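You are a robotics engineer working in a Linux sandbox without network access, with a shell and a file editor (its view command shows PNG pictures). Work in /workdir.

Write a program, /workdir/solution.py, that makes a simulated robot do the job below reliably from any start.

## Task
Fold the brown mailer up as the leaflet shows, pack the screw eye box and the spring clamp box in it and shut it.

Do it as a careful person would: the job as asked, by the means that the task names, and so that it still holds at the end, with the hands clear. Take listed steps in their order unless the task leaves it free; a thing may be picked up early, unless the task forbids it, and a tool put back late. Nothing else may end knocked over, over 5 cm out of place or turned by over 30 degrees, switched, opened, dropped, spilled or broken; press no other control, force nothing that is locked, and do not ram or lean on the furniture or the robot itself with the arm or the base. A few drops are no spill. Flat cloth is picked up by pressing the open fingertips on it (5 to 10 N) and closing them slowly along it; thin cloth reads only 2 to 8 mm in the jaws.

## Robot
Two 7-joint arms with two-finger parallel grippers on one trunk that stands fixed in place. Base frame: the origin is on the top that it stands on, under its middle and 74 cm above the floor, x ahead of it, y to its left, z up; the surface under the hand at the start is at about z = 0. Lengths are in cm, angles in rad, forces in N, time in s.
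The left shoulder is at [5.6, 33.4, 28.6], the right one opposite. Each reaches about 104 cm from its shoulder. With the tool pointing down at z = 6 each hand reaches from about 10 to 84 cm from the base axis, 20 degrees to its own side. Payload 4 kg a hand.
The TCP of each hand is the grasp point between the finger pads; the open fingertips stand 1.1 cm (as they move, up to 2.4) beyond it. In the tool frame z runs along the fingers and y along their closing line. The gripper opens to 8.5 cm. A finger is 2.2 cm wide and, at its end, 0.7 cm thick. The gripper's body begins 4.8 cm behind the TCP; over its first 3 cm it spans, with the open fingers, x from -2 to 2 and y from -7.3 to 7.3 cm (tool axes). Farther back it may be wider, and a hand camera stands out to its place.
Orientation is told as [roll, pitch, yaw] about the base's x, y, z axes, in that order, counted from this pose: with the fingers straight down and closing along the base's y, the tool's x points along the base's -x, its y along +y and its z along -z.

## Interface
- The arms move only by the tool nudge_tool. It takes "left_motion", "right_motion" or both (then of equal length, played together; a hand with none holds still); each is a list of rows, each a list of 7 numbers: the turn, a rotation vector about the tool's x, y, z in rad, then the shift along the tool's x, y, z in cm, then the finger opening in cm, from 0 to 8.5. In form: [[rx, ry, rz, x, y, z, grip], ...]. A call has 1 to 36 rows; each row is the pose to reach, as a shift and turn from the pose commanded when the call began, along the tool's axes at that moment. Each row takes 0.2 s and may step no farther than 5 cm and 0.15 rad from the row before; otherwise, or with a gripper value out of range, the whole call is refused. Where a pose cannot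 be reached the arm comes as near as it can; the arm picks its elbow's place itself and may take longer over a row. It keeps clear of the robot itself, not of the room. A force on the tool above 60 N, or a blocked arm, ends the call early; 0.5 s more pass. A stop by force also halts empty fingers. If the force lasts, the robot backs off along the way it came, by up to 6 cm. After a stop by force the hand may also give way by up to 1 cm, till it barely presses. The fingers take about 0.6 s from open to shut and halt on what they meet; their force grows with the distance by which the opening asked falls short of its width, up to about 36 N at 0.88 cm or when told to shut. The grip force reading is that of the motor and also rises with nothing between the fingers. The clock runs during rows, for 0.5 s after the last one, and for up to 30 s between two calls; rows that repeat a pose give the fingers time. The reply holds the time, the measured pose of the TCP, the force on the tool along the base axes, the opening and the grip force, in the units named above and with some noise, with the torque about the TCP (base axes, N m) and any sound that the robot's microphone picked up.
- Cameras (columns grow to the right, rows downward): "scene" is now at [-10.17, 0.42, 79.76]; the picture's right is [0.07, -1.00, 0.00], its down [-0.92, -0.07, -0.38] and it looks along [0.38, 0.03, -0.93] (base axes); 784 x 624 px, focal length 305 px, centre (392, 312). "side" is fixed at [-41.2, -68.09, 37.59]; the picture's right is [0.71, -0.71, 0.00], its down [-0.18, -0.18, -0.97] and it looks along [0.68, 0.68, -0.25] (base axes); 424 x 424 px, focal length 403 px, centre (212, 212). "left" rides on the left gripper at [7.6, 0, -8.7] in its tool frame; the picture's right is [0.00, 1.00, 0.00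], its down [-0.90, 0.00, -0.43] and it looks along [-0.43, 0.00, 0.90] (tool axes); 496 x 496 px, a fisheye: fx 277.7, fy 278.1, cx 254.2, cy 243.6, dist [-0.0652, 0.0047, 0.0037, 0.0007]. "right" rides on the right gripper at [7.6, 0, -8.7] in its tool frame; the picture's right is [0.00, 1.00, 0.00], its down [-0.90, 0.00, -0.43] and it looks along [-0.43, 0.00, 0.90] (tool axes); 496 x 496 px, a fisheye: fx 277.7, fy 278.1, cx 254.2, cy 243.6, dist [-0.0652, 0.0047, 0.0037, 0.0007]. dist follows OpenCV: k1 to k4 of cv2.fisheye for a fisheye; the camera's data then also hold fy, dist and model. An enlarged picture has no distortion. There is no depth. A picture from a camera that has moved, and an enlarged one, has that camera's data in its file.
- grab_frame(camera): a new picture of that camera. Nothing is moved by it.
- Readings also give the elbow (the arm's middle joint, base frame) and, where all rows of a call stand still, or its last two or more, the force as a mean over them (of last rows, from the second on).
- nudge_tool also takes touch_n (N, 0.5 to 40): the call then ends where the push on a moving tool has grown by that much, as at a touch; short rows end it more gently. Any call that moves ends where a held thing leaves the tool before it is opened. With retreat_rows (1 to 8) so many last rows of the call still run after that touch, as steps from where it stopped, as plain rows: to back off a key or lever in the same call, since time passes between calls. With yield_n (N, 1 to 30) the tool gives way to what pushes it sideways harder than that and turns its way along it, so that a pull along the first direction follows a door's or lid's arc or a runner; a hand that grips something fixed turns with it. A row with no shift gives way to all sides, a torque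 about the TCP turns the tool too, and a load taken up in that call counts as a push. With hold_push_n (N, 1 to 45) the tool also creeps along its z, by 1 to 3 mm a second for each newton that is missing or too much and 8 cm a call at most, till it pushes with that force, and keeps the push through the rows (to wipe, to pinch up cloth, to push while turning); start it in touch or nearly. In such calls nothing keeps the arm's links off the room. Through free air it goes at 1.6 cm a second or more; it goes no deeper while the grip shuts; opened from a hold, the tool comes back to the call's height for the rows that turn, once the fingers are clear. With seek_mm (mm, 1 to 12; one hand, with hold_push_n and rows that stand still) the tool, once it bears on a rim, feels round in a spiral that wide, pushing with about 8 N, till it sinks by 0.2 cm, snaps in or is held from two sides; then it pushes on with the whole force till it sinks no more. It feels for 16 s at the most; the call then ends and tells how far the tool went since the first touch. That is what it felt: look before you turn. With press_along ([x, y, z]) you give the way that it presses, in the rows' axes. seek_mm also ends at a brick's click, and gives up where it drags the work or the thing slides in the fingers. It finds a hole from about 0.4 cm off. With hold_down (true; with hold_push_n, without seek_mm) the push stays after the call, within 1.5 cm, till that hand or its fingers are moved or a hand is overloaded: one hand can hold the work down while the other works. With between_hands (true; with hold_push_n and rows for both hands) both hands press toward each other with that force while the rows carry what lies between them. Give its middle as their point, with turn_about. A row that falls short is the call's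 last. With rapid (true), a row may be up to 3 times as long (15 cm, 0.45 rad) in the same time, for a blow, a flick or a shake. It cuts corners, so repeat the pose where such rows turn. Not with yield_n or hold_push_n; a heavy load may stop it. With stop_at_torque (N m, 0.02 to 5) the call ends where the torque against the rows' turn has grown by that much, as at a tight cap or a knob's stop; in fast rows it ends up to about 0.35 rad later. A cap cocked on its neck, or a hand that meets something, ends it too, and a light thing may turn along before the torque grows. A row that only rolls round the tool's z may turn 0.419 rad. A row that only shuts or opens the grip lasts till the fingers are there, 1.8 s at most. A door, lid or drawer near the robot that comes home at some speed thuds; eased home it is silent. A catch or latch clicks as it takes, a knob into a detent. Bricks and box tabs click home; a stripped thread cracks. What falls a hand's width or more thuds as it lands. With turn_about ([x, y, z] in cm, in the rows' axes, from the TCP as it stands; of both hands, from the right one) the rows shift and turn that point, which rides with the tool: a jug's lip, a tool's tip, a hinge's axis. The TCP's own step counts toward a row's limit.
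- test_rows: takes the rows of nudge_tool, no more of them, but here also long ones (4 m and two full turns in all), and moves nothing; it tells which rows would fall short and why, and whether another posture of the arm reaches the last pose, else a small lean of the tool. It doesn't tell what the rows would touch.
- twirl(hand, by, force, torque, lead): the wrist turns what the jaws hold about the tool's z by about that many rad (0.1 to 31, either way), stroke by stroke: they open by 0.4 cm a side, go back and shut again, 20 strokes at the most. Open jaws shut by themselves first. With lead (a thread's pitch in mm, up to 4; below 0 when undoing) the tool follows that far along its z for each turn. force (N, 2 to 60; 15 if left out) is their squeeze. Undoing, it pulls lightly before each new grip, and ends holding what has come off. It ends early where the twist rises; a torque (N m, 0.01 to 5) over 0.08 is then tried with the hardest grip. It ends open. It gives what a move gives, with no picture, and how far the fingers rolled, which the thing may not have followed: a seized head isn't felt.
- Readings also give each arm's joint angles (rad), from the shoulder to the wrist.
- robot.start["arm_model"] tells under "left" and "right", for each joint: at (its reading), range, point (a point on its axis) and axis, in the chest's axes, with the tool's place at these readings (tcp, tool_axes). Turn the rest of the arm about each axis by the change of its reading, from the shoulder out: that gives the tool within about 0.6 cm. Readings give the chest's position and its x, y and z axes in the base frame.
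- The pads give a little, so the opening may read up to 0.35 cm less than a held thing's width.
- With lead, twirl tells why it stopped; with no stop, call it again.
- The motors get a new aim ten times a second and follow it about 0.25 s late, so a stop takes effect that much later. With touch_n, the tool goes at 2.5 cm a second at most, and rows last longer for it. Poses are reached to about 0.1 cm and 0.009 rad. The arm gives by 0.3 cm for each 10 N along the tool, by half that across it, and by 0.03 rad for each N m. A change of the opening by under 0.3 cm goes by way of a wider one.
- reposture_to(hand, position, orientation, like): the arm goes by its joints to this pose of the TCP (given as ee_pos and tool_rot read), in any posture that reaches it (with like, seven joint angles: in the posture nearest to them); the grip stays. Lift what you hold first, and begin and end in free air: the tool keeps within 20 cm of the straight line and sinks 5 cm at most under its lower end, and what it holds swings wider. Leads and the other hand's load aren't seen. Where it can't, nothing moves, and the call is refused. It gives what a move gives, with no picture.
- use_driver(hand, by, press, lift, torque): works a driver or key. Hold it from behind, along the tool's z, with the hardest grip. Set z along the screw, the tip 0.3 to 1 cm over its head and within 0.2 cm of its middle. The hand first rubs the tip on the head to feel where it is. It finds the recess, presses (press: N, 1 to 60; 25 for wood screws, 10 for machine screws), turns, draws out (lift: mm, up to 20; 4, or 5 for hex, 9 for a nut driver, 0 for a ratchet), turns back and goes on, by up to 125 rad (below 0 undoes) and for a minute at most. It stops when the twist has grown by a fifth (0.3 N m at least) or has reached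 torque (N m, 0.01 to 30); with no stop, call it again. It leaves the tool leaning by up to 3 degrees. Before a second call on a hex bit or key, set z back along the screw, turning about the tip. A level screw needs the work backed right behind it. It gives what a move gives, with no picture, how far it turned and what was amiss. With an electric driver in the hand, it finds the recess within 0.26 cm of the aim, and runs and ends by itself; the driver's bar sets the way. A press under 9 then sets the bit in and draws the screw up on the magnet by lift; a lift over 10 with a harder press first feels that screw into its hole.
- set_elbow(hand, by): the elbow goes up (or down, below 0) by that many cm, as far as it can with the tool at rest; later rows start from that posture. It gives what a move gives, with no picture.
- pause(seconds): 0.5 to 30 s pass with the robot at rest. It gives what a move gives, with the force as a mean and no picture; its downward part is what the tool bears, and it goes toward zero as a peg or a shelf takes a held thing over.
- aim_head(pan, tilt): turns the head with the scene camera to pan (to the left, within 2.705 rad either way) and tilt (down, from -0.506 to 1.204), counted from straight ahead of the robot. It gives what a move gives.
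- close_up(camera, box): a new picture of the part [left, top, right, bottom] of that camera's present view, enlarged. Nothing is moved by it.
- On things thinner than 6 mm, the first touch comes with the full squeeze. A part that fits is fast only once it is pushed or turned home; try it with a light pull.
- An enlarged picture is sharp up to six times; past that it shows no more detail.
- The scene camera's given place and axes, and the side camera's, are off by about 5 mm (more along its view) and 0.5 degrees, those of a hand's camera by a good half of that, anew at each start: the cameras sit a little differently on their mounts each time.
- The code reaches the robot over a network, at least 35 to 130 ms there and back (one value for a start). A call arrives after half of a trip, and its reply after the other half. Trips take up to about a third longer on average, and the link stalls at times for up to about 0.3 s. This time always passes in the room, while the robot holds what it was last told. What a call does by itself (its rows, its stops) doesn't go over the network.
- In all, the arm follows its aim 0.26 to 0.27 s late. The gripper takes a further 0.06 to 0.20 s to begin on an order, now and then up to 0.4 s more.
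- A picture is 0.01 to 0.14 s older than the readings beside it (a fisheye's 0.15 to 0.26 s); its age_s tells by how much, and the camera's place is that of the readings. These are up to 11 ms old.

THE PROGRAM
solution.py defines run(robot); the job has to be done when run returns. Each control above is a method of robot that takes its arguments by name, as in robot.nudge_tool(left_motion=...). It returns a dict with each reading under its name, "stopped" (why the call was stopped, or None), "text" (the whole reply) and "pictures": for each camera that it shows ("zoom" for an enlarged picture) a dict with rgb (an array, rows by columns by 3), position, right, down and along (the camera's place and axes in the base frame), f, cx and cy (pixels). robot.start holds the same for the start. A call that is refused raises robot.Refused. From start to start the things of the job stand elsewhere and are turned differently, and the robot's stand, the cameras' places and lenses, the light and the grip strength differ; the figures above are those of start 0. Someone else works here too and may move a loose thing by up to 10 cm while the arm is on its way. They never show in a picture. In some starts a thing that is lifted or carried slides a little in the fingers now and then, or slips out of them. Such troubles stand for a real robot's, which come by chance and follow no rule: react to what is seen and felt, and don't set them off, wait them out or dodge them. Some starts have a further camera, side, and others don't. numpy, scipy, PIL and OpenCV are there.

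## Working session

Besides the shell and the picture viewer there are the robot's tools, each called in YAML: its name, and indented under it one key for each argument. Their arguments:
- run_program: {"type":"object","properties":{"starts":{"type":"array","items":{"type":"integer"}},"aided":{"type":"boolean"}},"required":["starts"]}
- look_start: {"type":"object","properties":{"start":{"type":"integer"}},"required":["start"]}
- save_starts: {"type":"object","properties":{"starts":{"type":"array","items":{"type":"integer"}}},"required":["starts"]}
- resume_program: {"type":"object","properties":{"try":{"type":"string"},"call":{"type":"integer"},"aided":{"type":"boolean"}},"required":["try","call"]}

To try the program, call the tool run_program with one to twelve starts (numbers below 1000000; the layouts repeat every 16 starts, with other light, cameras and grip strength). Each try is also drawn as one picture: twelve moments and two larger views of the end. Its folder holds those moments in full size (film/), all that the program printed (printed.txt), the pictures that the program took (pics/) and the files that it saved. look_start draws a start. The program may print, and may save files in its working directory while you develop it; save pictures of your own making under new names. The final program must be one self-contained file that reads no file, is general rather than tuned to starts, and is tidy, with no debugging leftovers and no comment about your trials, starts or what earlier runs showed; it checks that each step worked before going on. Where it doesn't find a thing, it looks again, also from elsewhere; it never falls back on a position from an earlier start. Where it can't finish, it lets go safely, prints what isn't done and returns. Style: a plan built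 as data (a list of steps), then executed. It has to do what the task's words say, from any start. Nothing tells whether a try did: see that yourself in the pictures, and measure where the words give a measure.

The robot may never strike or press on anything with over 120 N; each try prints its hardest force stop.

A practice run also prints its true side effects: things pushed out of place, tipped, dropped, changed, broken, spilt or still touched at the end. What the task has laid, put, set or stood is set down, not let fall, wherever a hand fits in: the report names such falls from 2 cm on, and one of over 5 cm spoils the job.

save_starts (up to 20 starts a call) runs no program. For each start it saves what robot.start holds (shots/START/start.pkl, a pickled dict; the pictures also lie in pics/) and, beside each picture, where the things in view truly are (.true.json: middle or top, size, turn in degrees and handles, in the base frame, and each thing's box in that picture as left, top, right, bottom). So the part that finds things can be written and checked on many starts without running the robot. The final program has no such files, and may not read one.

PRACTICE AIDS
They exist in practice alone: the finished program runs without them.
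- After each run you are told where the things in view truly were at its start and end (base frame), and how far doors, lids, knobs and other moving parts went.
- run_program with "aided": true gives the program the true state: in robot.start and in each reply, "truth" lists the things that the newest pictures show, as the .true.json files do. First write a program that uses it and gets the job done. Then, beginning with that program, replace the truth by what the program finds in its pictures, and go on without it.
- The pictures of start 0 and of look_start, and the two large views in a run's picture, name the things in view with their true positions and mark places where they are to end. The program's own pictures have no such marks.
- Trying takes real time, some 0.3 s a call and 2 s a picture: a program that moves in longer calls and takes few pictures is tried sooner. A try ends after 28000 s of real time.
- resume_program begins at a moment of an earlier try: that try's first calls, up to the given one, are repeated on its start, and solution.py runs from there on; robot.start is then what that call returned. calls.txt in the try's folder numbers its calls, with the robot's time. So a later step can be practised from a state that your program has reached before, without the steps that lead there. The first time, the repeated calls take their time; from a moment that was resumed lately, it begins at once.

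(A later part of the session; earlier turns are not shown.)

View /workdir/v/m0.png

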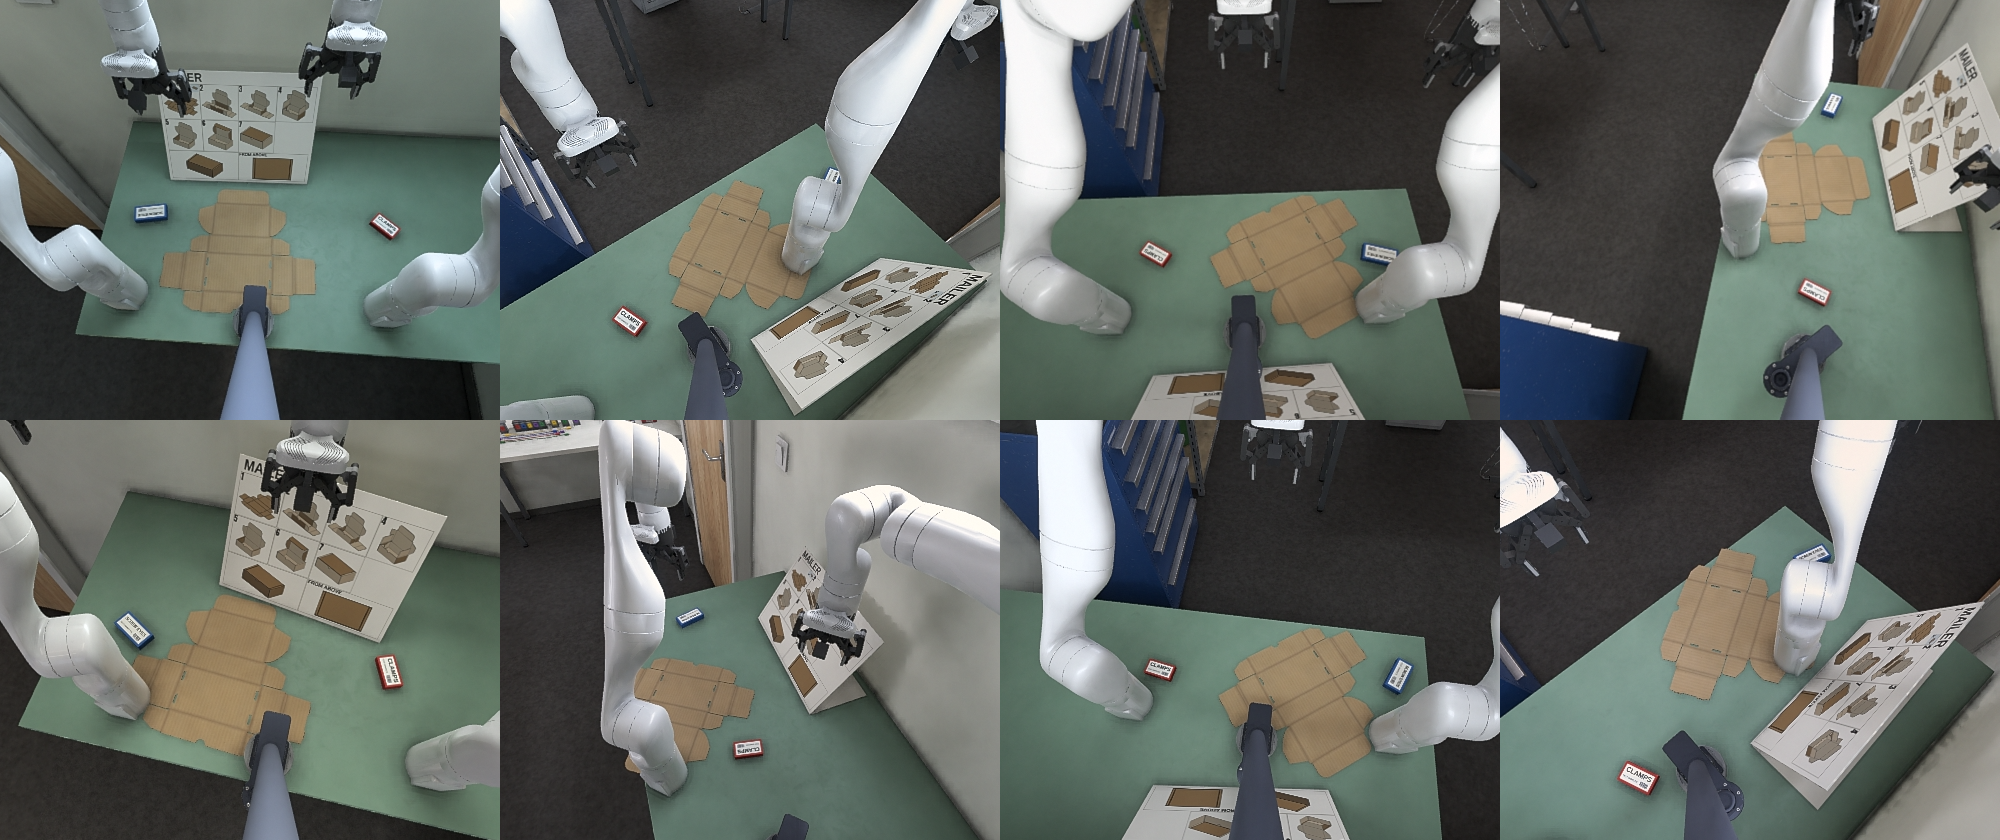

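View /workdir/v/m1.png

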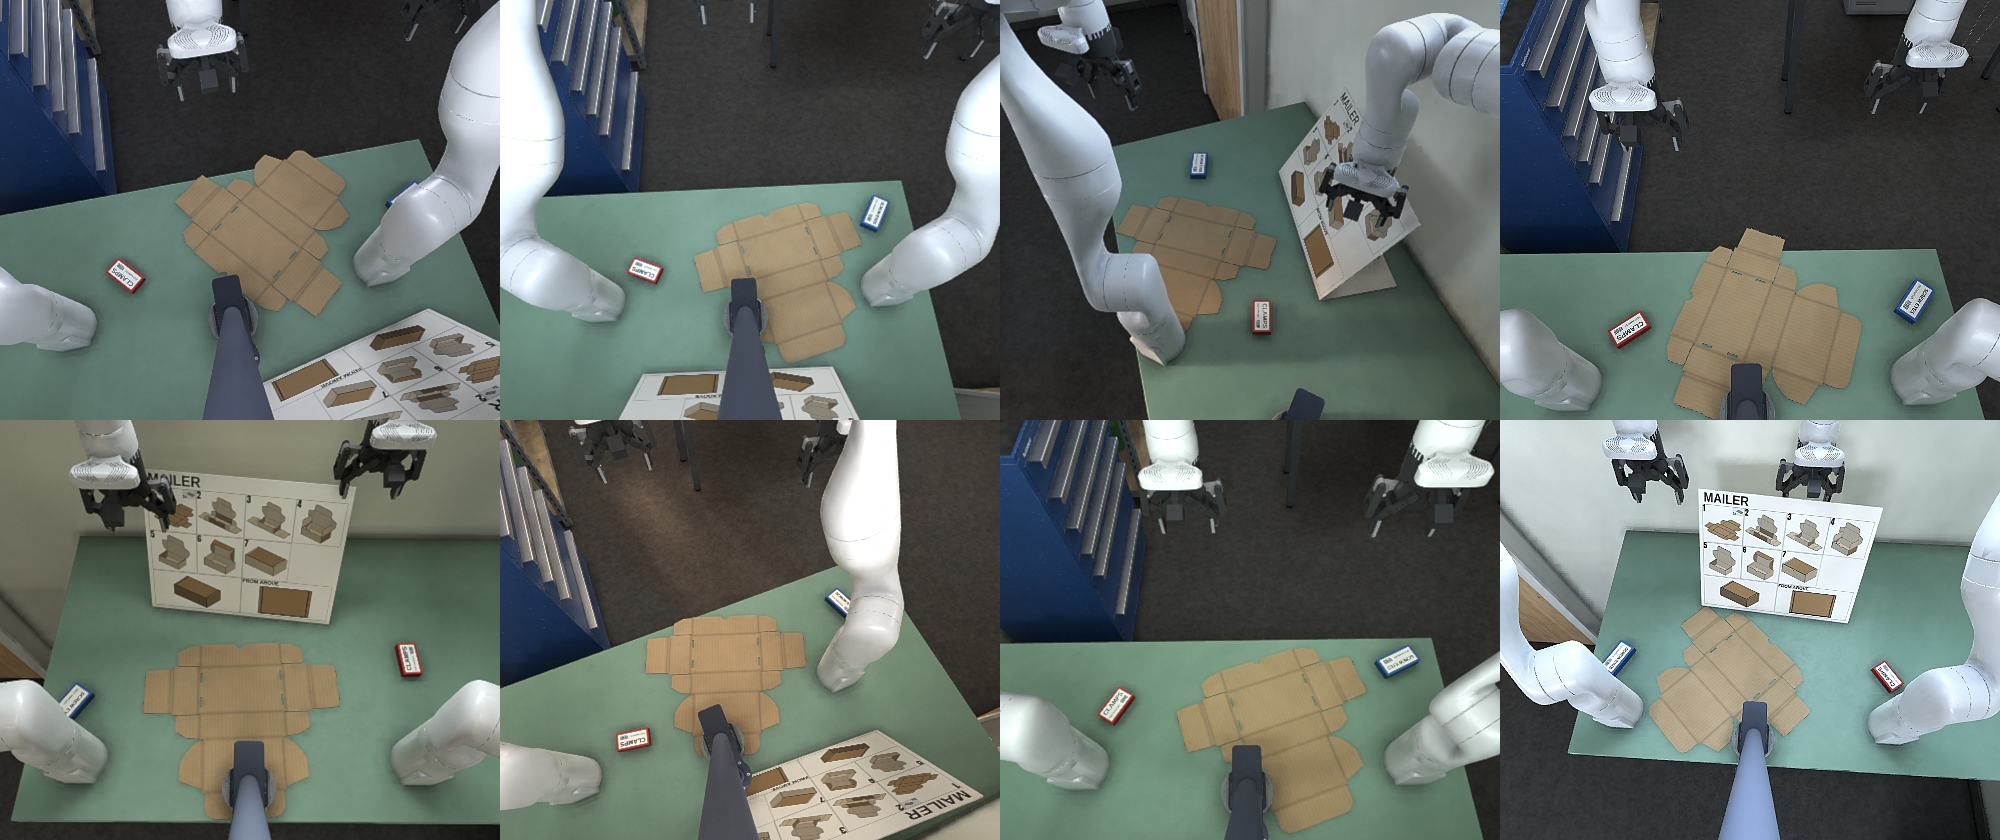

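run_program:
  starts: [0]
  aided: true

```text
start 0: the program ran to its end; ended at 2 s after 5 calls; force stops 0; side effects: none; picture: runs/002_start0/film.png
truly, at the start (base frame, cm): brown mailer middle [13.2, 4.9, 0.2], turned -89.0 degrees; screw eye box middle [29.3, 31.7, 1.0], turned 101.0 degrees; brown mailer inside top [13.6, 4.9, 0.3], turned -89.0 degrees; spring clamp box middle [29.7, -36.1, 0.9], turned -130.0 degrees; leaflet middle [51.7, 7.4, 13.3], turned -88.0 degrees; brown mailer left lid wing middle [29.3, 15.3, 0.2], turned to 0.0 degrees (shut 90.0, open 0.0); brown mailer tuck flap middle [36.9, 5.3, 0.2], turned to -0.0 degrees (shut 90.0, open 0.0); brown mailer left back ear middle [21.0, 16.4, 0.2], turned to 0.0 degrees (shut 90.0, open 0.0); brown mailer lid middle [29.3, 5.1, 0.2], turned to -0.0 degrees (shut 90.0, open 0.0); brown mailer right lid wing middle [29.6, -5.1, 0.2], turned to 0.0 degrees (shut 90.0, open 0.0); brown mailer back wall middle [21.3, 5.0, 0.2], turned to -0.0 degrees (shut 90.0, open 0.0); brown mailer left inner wall middle [12.9, 23.1, 0.2], turned to 0.0 degrees (shut 90.0, open 0.0); brown mailer left wall top middle [12.9, 20.1, 0.2], turned to 0.0 degrees (shut 90.0, open 0.0); brown mailer left outer wall middle [13.0, 17.0, 0.2], turned to -0.0 degrees (shut 90.0, open 0.0); brown mailer right back ear middle [21.4, -6.3, 0.2], turned to 0.0 degrees (shut 90.0, open 0.0)
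truly, at the end (base frame, cm): brown mailer middle [13.2, 4.9, 0.2], turned -89.0 degrees; screw eye box middle [29.3, 31.7, 1.0], turned 101.0 degrees; brown mailer inside top [13.6, 4.9, 0.3], turned -89.0 degrees; spring clamp box middle [29.7, -36.1, 0.9], turned -130.0 degrees
truly, parts that move: brown mailer left lid wing turns from 90 (shut) to 0 (open) degrees: 0 at the start, 0 to 0 on the way, 0 at the end; brown mailer tuck flap turns from 90 (shut) to 0 (open) degrees: -0 at the start, -0 to -0 on the way, -0 at the end; brown mailer left back ear turns from 90 (shut) to 0 (open) degrees: 0 at the start, 0 to 0 on the way, 0 at the end; brown mailer lid turns from 90 (shut) to 0 (open) degrees: -0 at the start, -0 to -0 on the way, -0 at the end; brown mailer right lid wing turns from 90 (shut) to 0 (open) degrees: 0 at the start, 0 to 0 on the way, 0 at the end; brown mailer back wall turns from 90 (shut) to 0 (open) degrees: -0 at the start, -0 to -0 on the way, -0 at the end; brown mailer left inner wall turns from 90 (shut) to 0 (open) degrees: 0 at the start, 0 to 0 on the way, 0 at the end; brown mailer left wall top turns from 90 (shut) to 0 (open) degrees: 0 at the start, 0 to 0 on the way, 0 at the end
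[
{
"name": "brown mailer",
"centre": [
13.2,
4.9,
0.2
],
"size": [
18.6,
10.8,
0.3
],
"yaw": -89.0,
clock: 1.9
left_ee_pos: [39.73, 40.95, 42.01]
left_tool_rot: [-0.002, -0.002, 0.0]
left_ft_force: [0.7, -0.6, 0.8]
left_torque: [0.05, 0.0, -0.01]
left_grip_width: 8.5
left_gripper_force: 0.1
left_joint angles: [-1.215, 0.567, -1.778, 1.388, 0.576, 1.834, 2.709]
left_elbow: [12.42, 54.24, 64.56]
right_ee_pos: [44.14, -31.3, 45.39]
right_tool_rot: [0.002, -0.002, 0.0]
right_ft_force: [0.0, 0.0, -0.5]
right_torque: [0.0, 0.0, 0.02]
right_grip_width: 8.51
right_gripper_force: 0.0
right_joint angles: [-0.424, 0.223, -0.637, 1.176, 0.134, 1.78, 2.969]
right_elbow: [13.82, -37.33, 69.64]
left joints allow a turn about the tool's z of: [0.524, -6.283]
right joints allow a turn about the tool's z of: [6.109, -0.175]
chest position: [-0.01, 0.0, 28.58]
chest axes: [[1.0, 0.0, 0.0], [0.0, 1.0, 0.0], [0.0, 0.0, 1.0]]
head pan, tilt: [0.072, 1.183]
dict_keys(['stopped', 'text', 'clock', 'left_ee_pos', 'left_tool_rot', 'left_ft_force', 'left_torque', 'left_grip_width', 'left_gripper_force', 'left_joint angles', 'left_elbow', 'right_ee_pos', 'right_tool_rot', 'right_ft_force', 'right_torque', 'right_grip_width', 'right_gripper_force', 'right_joint angles', 'right_elbow', "left joints allow a turn about the tool's z of", "right joints allow a turn about the tool's z of", 'chest position', 'chest axes', 'head pan, tilt', 'truth', 'pictures']) dict_keys([])
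4.48 times; it has an f, cx and cy of its own
{'position': array([-10.17,   0.42,  79.76]), 'right': array([ 0.0723, -0.9974,  0.    ]), 'down': array([-0.9236, -0.0669, -0.3774]), 'along': array([ 0.3764,  0.0273, -0.926 ]), 'f': 1367.3, 'cx': 434.6, 'cy': 825.0, 'age_s': 0.033, 'rgb': (624, 784, 3)}
{'name': 'brown mailer', 'centre': [13.2, 4.9, 0.2], 'size': [18.6, 10.8, 0.3], 'yaw': -89.0, 'tilt': 0, 'foot_top_z': [0.0, 0.3]}
{'name': 'screw eye box', 'centre': [29.3, 31.7, 1.0], 'size': [9.2, 4.6, 2.0], 'yaw': 101.0, 'tilt': 0, 'foot_top_z': [0.0, 2.0]}
{'name': 'brown mailer inside', 'top': [13.6, 4.9, 0.3], 'size': [14.2, 8.1], 'yaw': -89.0}
{'name': 'spring clamp box', 'centre': [29.7, -36.1, 0.9], 'size': [7.6, 4.2, 1.8], 'yaw': -130.0, 'tilt': 0, 'foot_top_z': [0.0, 1.8]}
```

```bash
cd /workdir; ls -R runs; cat runs/002_start0/calls.txt
```

```text
runs:
002_start0

runs/002_start0:
calls.txt
film
film.png
pics
printed.txt
solution.py

runs/002_start0/film:
00_0s.png
01_0s.png
02_0s.png
03_0s.png
04_0s.png
05_0s.png
06_2s.png
07_2s.png
08_2s.png
09_2s.png
10_2s.png
11_2s.png

runs/002_start0/pics:
000_left.json
000_left.png
000_right.json
000_right.png
000_scene.json
000_scene.png
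000_side.json
000_side.png
002_zoom.json
002_zoom.png
003_zoom.json
003_zoom.png
004_zoom.json
004_zoom.png
005_zoom.json
005_zoom.png
1 1.9 s nudge_tool
2 2.2 s close_up
3 2.2 s close_up
4 2.3 s close_up
5 2.3 s close_up
```

View /workdir/runs/002_start0/film.png

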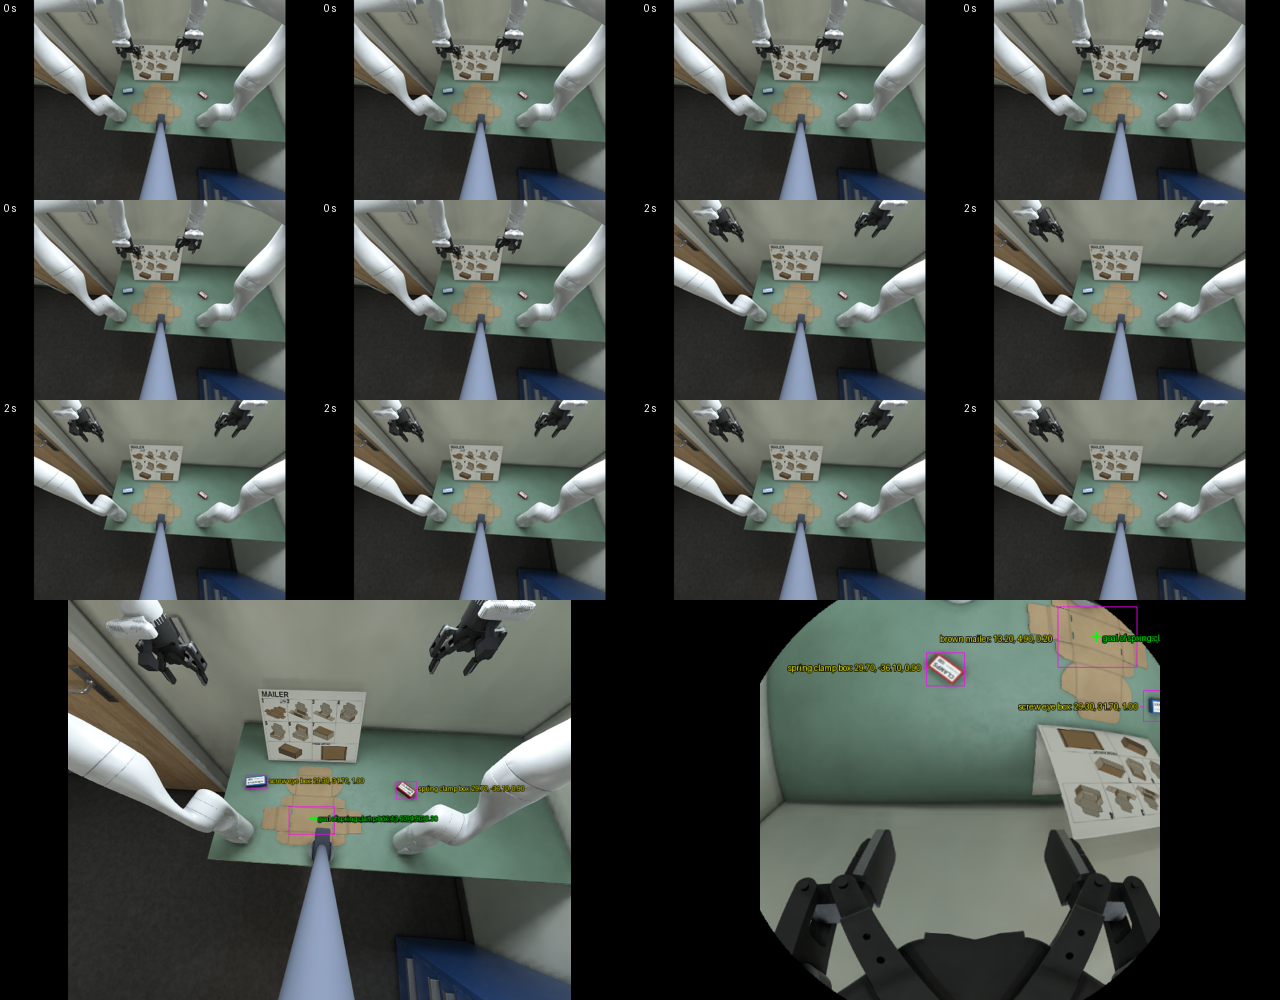

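View /workdir/runs/002_start0/pics/002_zoom.png

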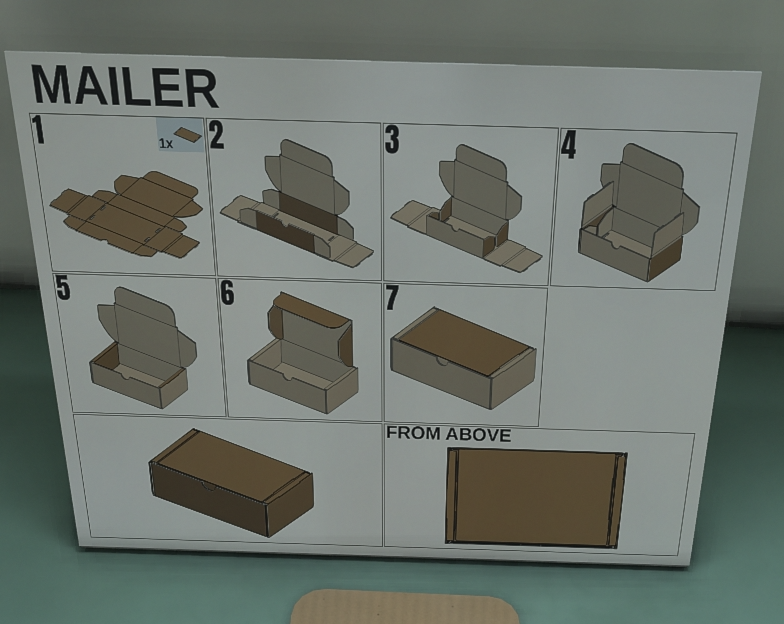

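View /workdir/runs/002_start0/pics/003_zoom.png

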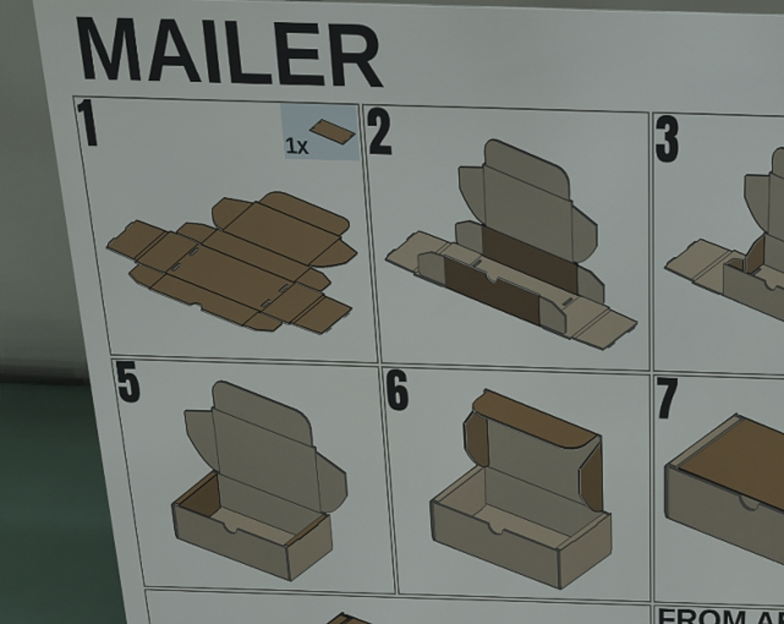

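View /workdir/runs/002_start0/pics/004_zoom.png

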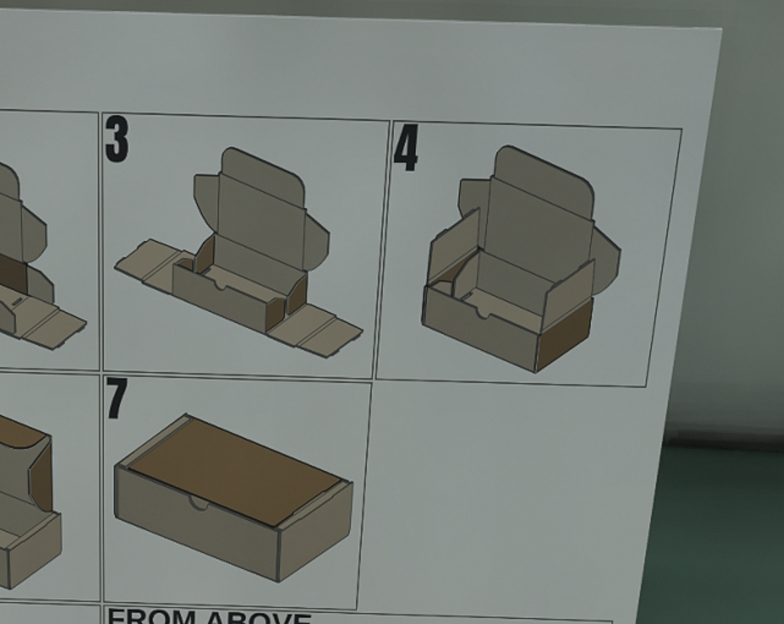

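View /workdir/runs/002_start0/pics/005_zoom.png

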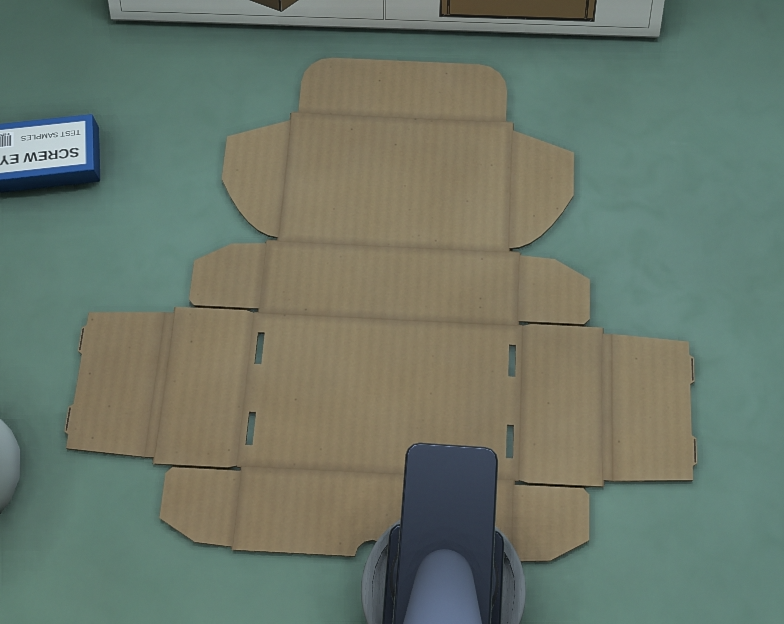

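```bash
cd /workdir; cat > rect0.py <<'E'
import json,numpy as np,cv2
c=json.load(open('runs/002_start0/pics/005_zoom.json')); im=cv2.imread('runs/002_start0/pics/005_zoom.png')
S=30
yaw=np.radians(-89); U=np.array([np.cos(yaw),np.sin(yaw),0]); V=np.array([-np.sin(yaw),np.cos(yaw),0])
u,v=np.meshgrid(np.arange(-23*S,23*S)/S,np.arange(28*S,-13*S,-1)/S)
P=np.array([13.2,4.9,0.3])+u[...,None]*U+v[...,None]*V-np.array(c['position'])
z=P@c['along']; x=P@c['right']/z*c['f']+c['cx']; y=P@c['down']/z*c['f']+c['cy']
o=cv2.remap(im,x.astype('f4'),y.astype('f4'),cv2.INTER_CUBIC)
o=cv2.convertScaleAbs(o,alpha=1.6)
g=o.copy()
for k in range(-23,24):
    cv2.line(g,((k+23)*S,0),((k+23)*S,o.shape[0]),(255,0,0) if k%5 else (0,0,255),1)
    if k%5==0: cv2.putText(o,str(k),((k+23)*S,15),0,0.6,(0,0,0),2)
for k in range(-13,29):
    cv2.line(g,(0,(28-k)*S),(o.shape[1],(28-k)*S),(255,0,0) if k%5 else (0,0,255),1)
    if k%5==0: cv2.putText(o,str(k),(0,(28-k)*S),0,0.6,(0,0,0),2)
cv2.imwrite('v/rect.png',cv2.addWeighted(o,.75,g,.25,0))
E
python3 rect0.py; python3 -c "
from PIL import Image
M=Image.new('RGB',(4*424,2*424))
for i,s in enumerate([0,1,4,5,9,10,12,13]):
    M.paste(Image.open(f'shots/{s}/pics/000_side.png'),((i%4)*424,(i//4)*424))
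M.save('v/sides.png')
import json,glob,pickle
for s in range(16):
    th={}
    for f in sorted(glob.glob(f'shots/{s}/pics/*.true.json')):
        for t in json.load(open(f))['things']:
            if 'moves' in t: th[t['name'][13:]]=t
    d=pickle.load(open(f'shots/{s}/start.pkl','rb'))
    print(s,len(th),d['left_ee_pos'],d['right_ee_pos'],d['head pan, tilt'],d['pictures']['scene']['position'],d['pictures']['scene']['f'],d['chest position'])
"
```

```text
0 10 [39.86, 22.93, 30.14] [44.06, -13.24, 33.4] [0.072, 1.183] [-10.17   0.42  79.76] 305.2 [-0.01, 0.0, 28.58]
1 12 [37.41, -4.22, 27.98] [16.72, -66.25, 32.74] [-0.634, 1.143] [-11.04  -3.64  80.  ] 303.1 [0.01, 0.02, 28.58]
2 6 [54.32, -2.12, 32.2] [53.87, -50.61, 26.1] [-0.031, 1.166] [-10.01  -0.18  79.87] 310.7 [0.01, 0.01, 28.58]
3 11 [45.08, 49.06, 33.49] [37.49, 2.98, 30.73] [0.934, 1.168] [-12.45   4.8   79.86] 303.1 [-0.01, -0.0, 28.58]
4 10 [40.19, 58.7, 34.35] [37.48, 3.12, 31.46] [0.23, 1.189] [-10.35   1.32  79.73] 365.2 [0.01, -0.0, 28.57]
5 11 [50.8, 56.49, 25.41] [37.06, 6.45, 28.28] [0.407, 0.925] [-8.99  3.02 81.51] 313.4 [-0.0, -0.01, 28.59]
6 2 [54.25, 3.25, 31.49] [51.59, -53.8, 26.26] [0.126, 1.201] [-10.33   0.72  79.67] 306.7 [0.01, 0.0, 28.58]
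7 9 [37.12, -6.08, 32.99] [20.83, -78.17, 24.42] [-0.757, 1.201] [-11.85  -3.92  79.67] 358.6 [-0.0, -0.0, 28.57]
8 12 [37.46, -3.43, 26.91] [41.47, -47.03, 28.13] [-0.216, 1.218] [-10.54  -1.2   79.57] 369.9 [-0.01, -0.01, 28.59]
9 2 [54.32, 0.43, 34.22] [47.43, -44.27, 30.38] [-0.058, 1.199] [-10.29  -0.33  79.68] 329.6 [-0.01, -0.01, 28.58]
10 11 [38.42, 58.27, 33.67] [37.34, 4.7, 25.63] [0.456, 0.979] [-9.45  3.22 81.11] 373.4 [-0.0, -0.01, 28.58]
11 10 [42.79, 16.83, 27.78] [52.48, -30.14, 27.31] [-0.012, 1.045] [-9.14 -0.09 80.64] 392.0 [0.01, -0.0, 28.59]
12 11 [41.46, 19.91, 27.74] [49.76, -21.9, 27.93] [0.012, 1.134] [-9.780e+00  7.000e-02  8.007e+01] 397.9 [0.01, 0.01, 28.57]
13 9 [54.31, -2.26, 32.36] [40.64, -41.78, 28.91] [-0.405, 1.196] [-10.72  -2.26  79.69] 327.6 [-0.01, 0.01, 28.56]
14 10 [44.8, 10.39, 27.45] [37.64, -26.39, 33.22] [-0.019, 1.117] [-9.66 -0.11 80.16] 383.1 [-0.0, 0.02, 28.58]
15 8 [48.67, 24.15, 26.99] [53.54, -9.28, 23.5] [0.065, 1.196] [-10.25   0.37  79.69] 313.2 [0.01, -0.01, 28.57]
```

View /workdir/v/rect.png

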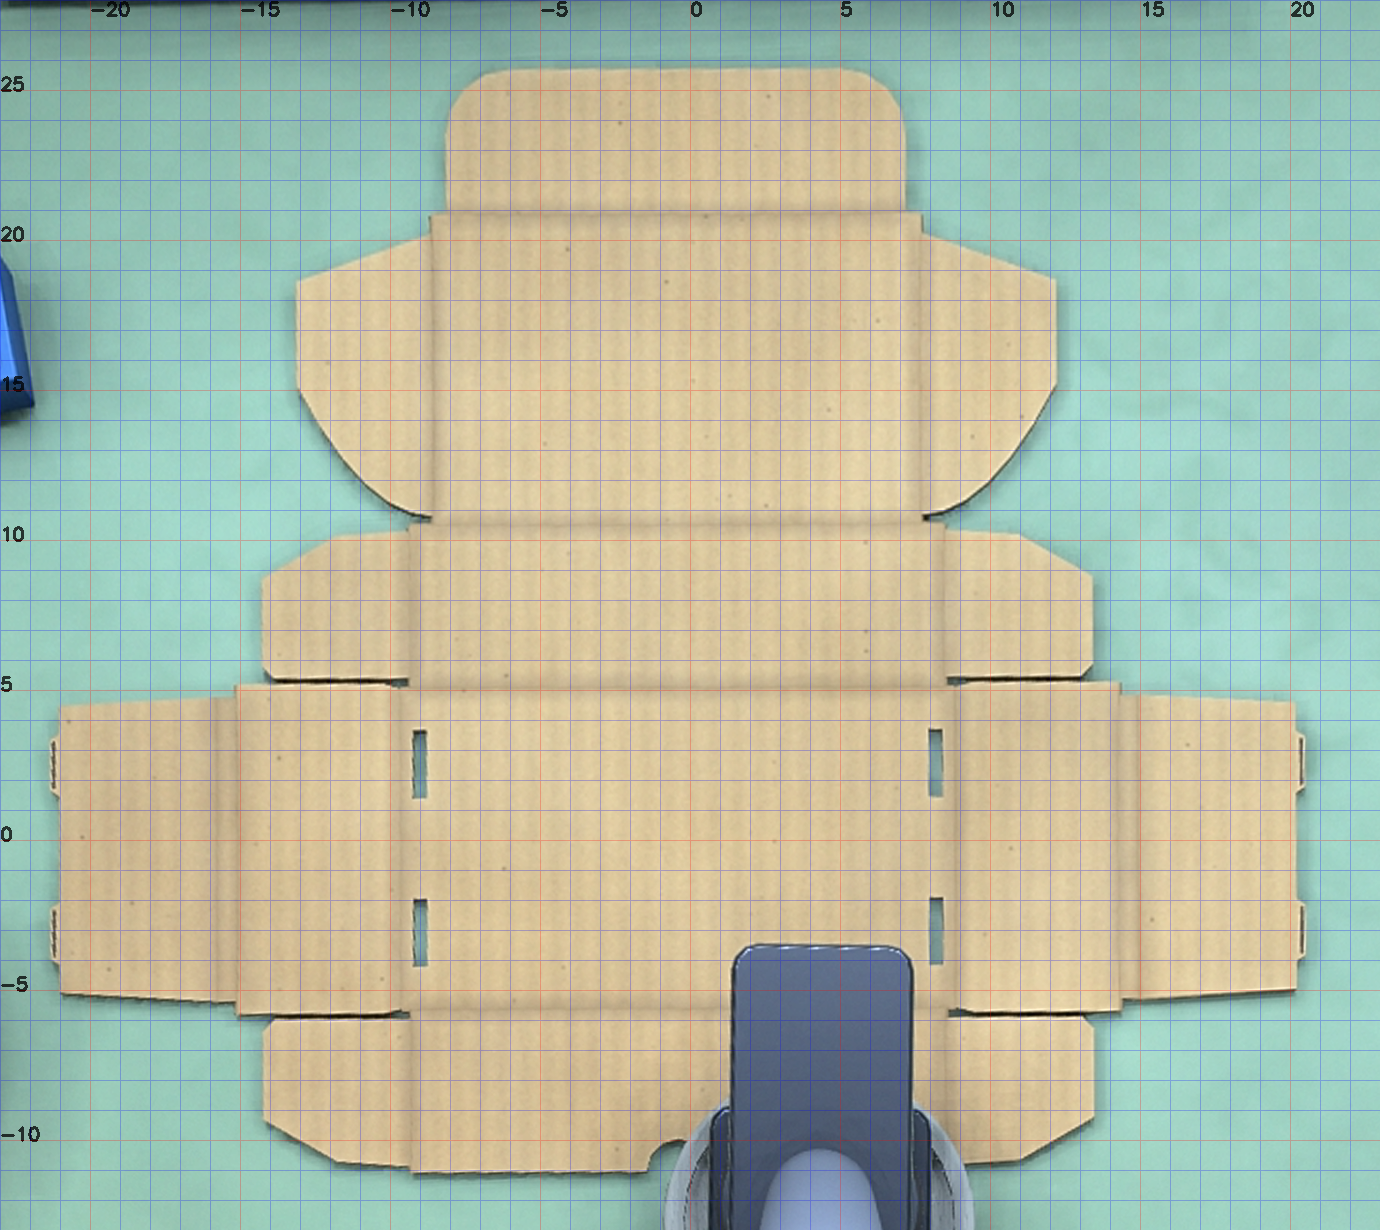

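View /workdir/v/sides.png

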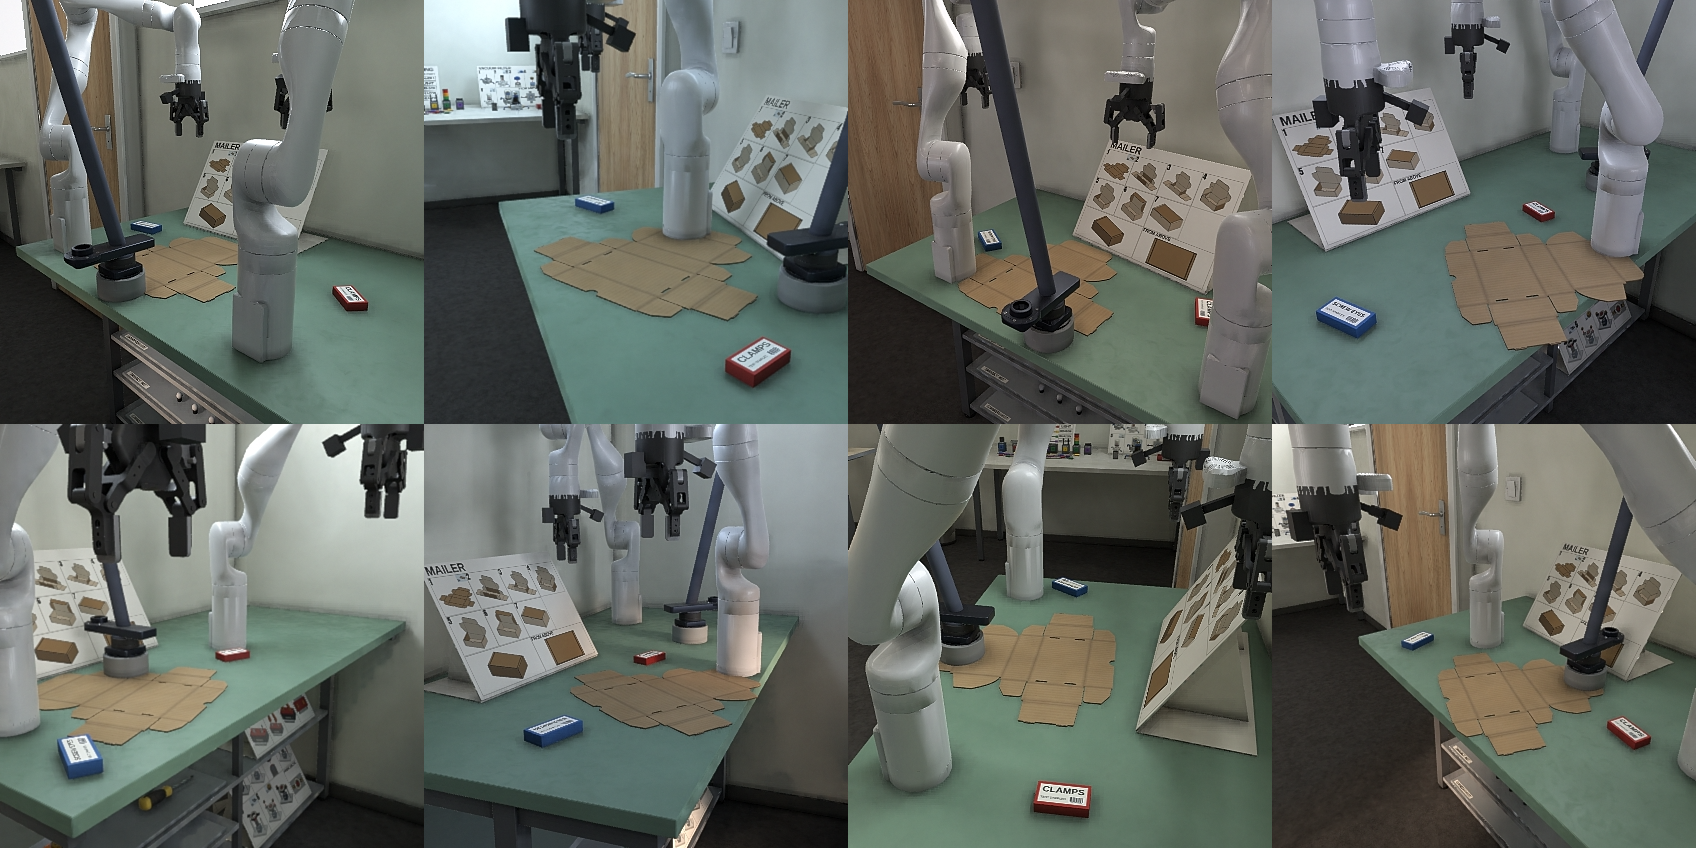

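```bash
cd /workdir; cat > tops.py <<'E'
import json,numpy as np,cv2,pickle
S=3
T=[]
for s in range(16):
    c=pickle.load(open(f'shots/{s}/start.pkl','rb'))['pictures']['scene']
    y,x=np.meshgrid(np.arange(80*S,-80*S,-1)/S,np.arange(85*S,-35*S,-1)/S)
    P=np.stack([x,y,0*x],-1)-c['position']
    z=P@c['along']; a=P@c['right']/z*c['f']+c['cx']; b=P@c['down']/z*c['f']+c['cy']
    o=cv2.remap(np.ascontiguousarray(c['rgb'][...,::-1]),a.astype('f4'),b.astype('f4'),cv2.INTER_LINEAR)
    for X in range(-20,81,20):
        for Y in range(-60,61,20):
            cv2.circle(o,((80-Y)*S,(85-X)*S),2,(0,255,255) if X or Y else (0,0,255),-1)
    cv2.putText(o,str(s),(5,25),0,0.9,(0,0,255),2)
    T.append(o)
cv2.imwrite('v/tops.png',np.vstack([np.hstack(T[i:i+4]) for i in range(0,16,4)]))
E
python3 tops.py
```

```text
(no output)
```

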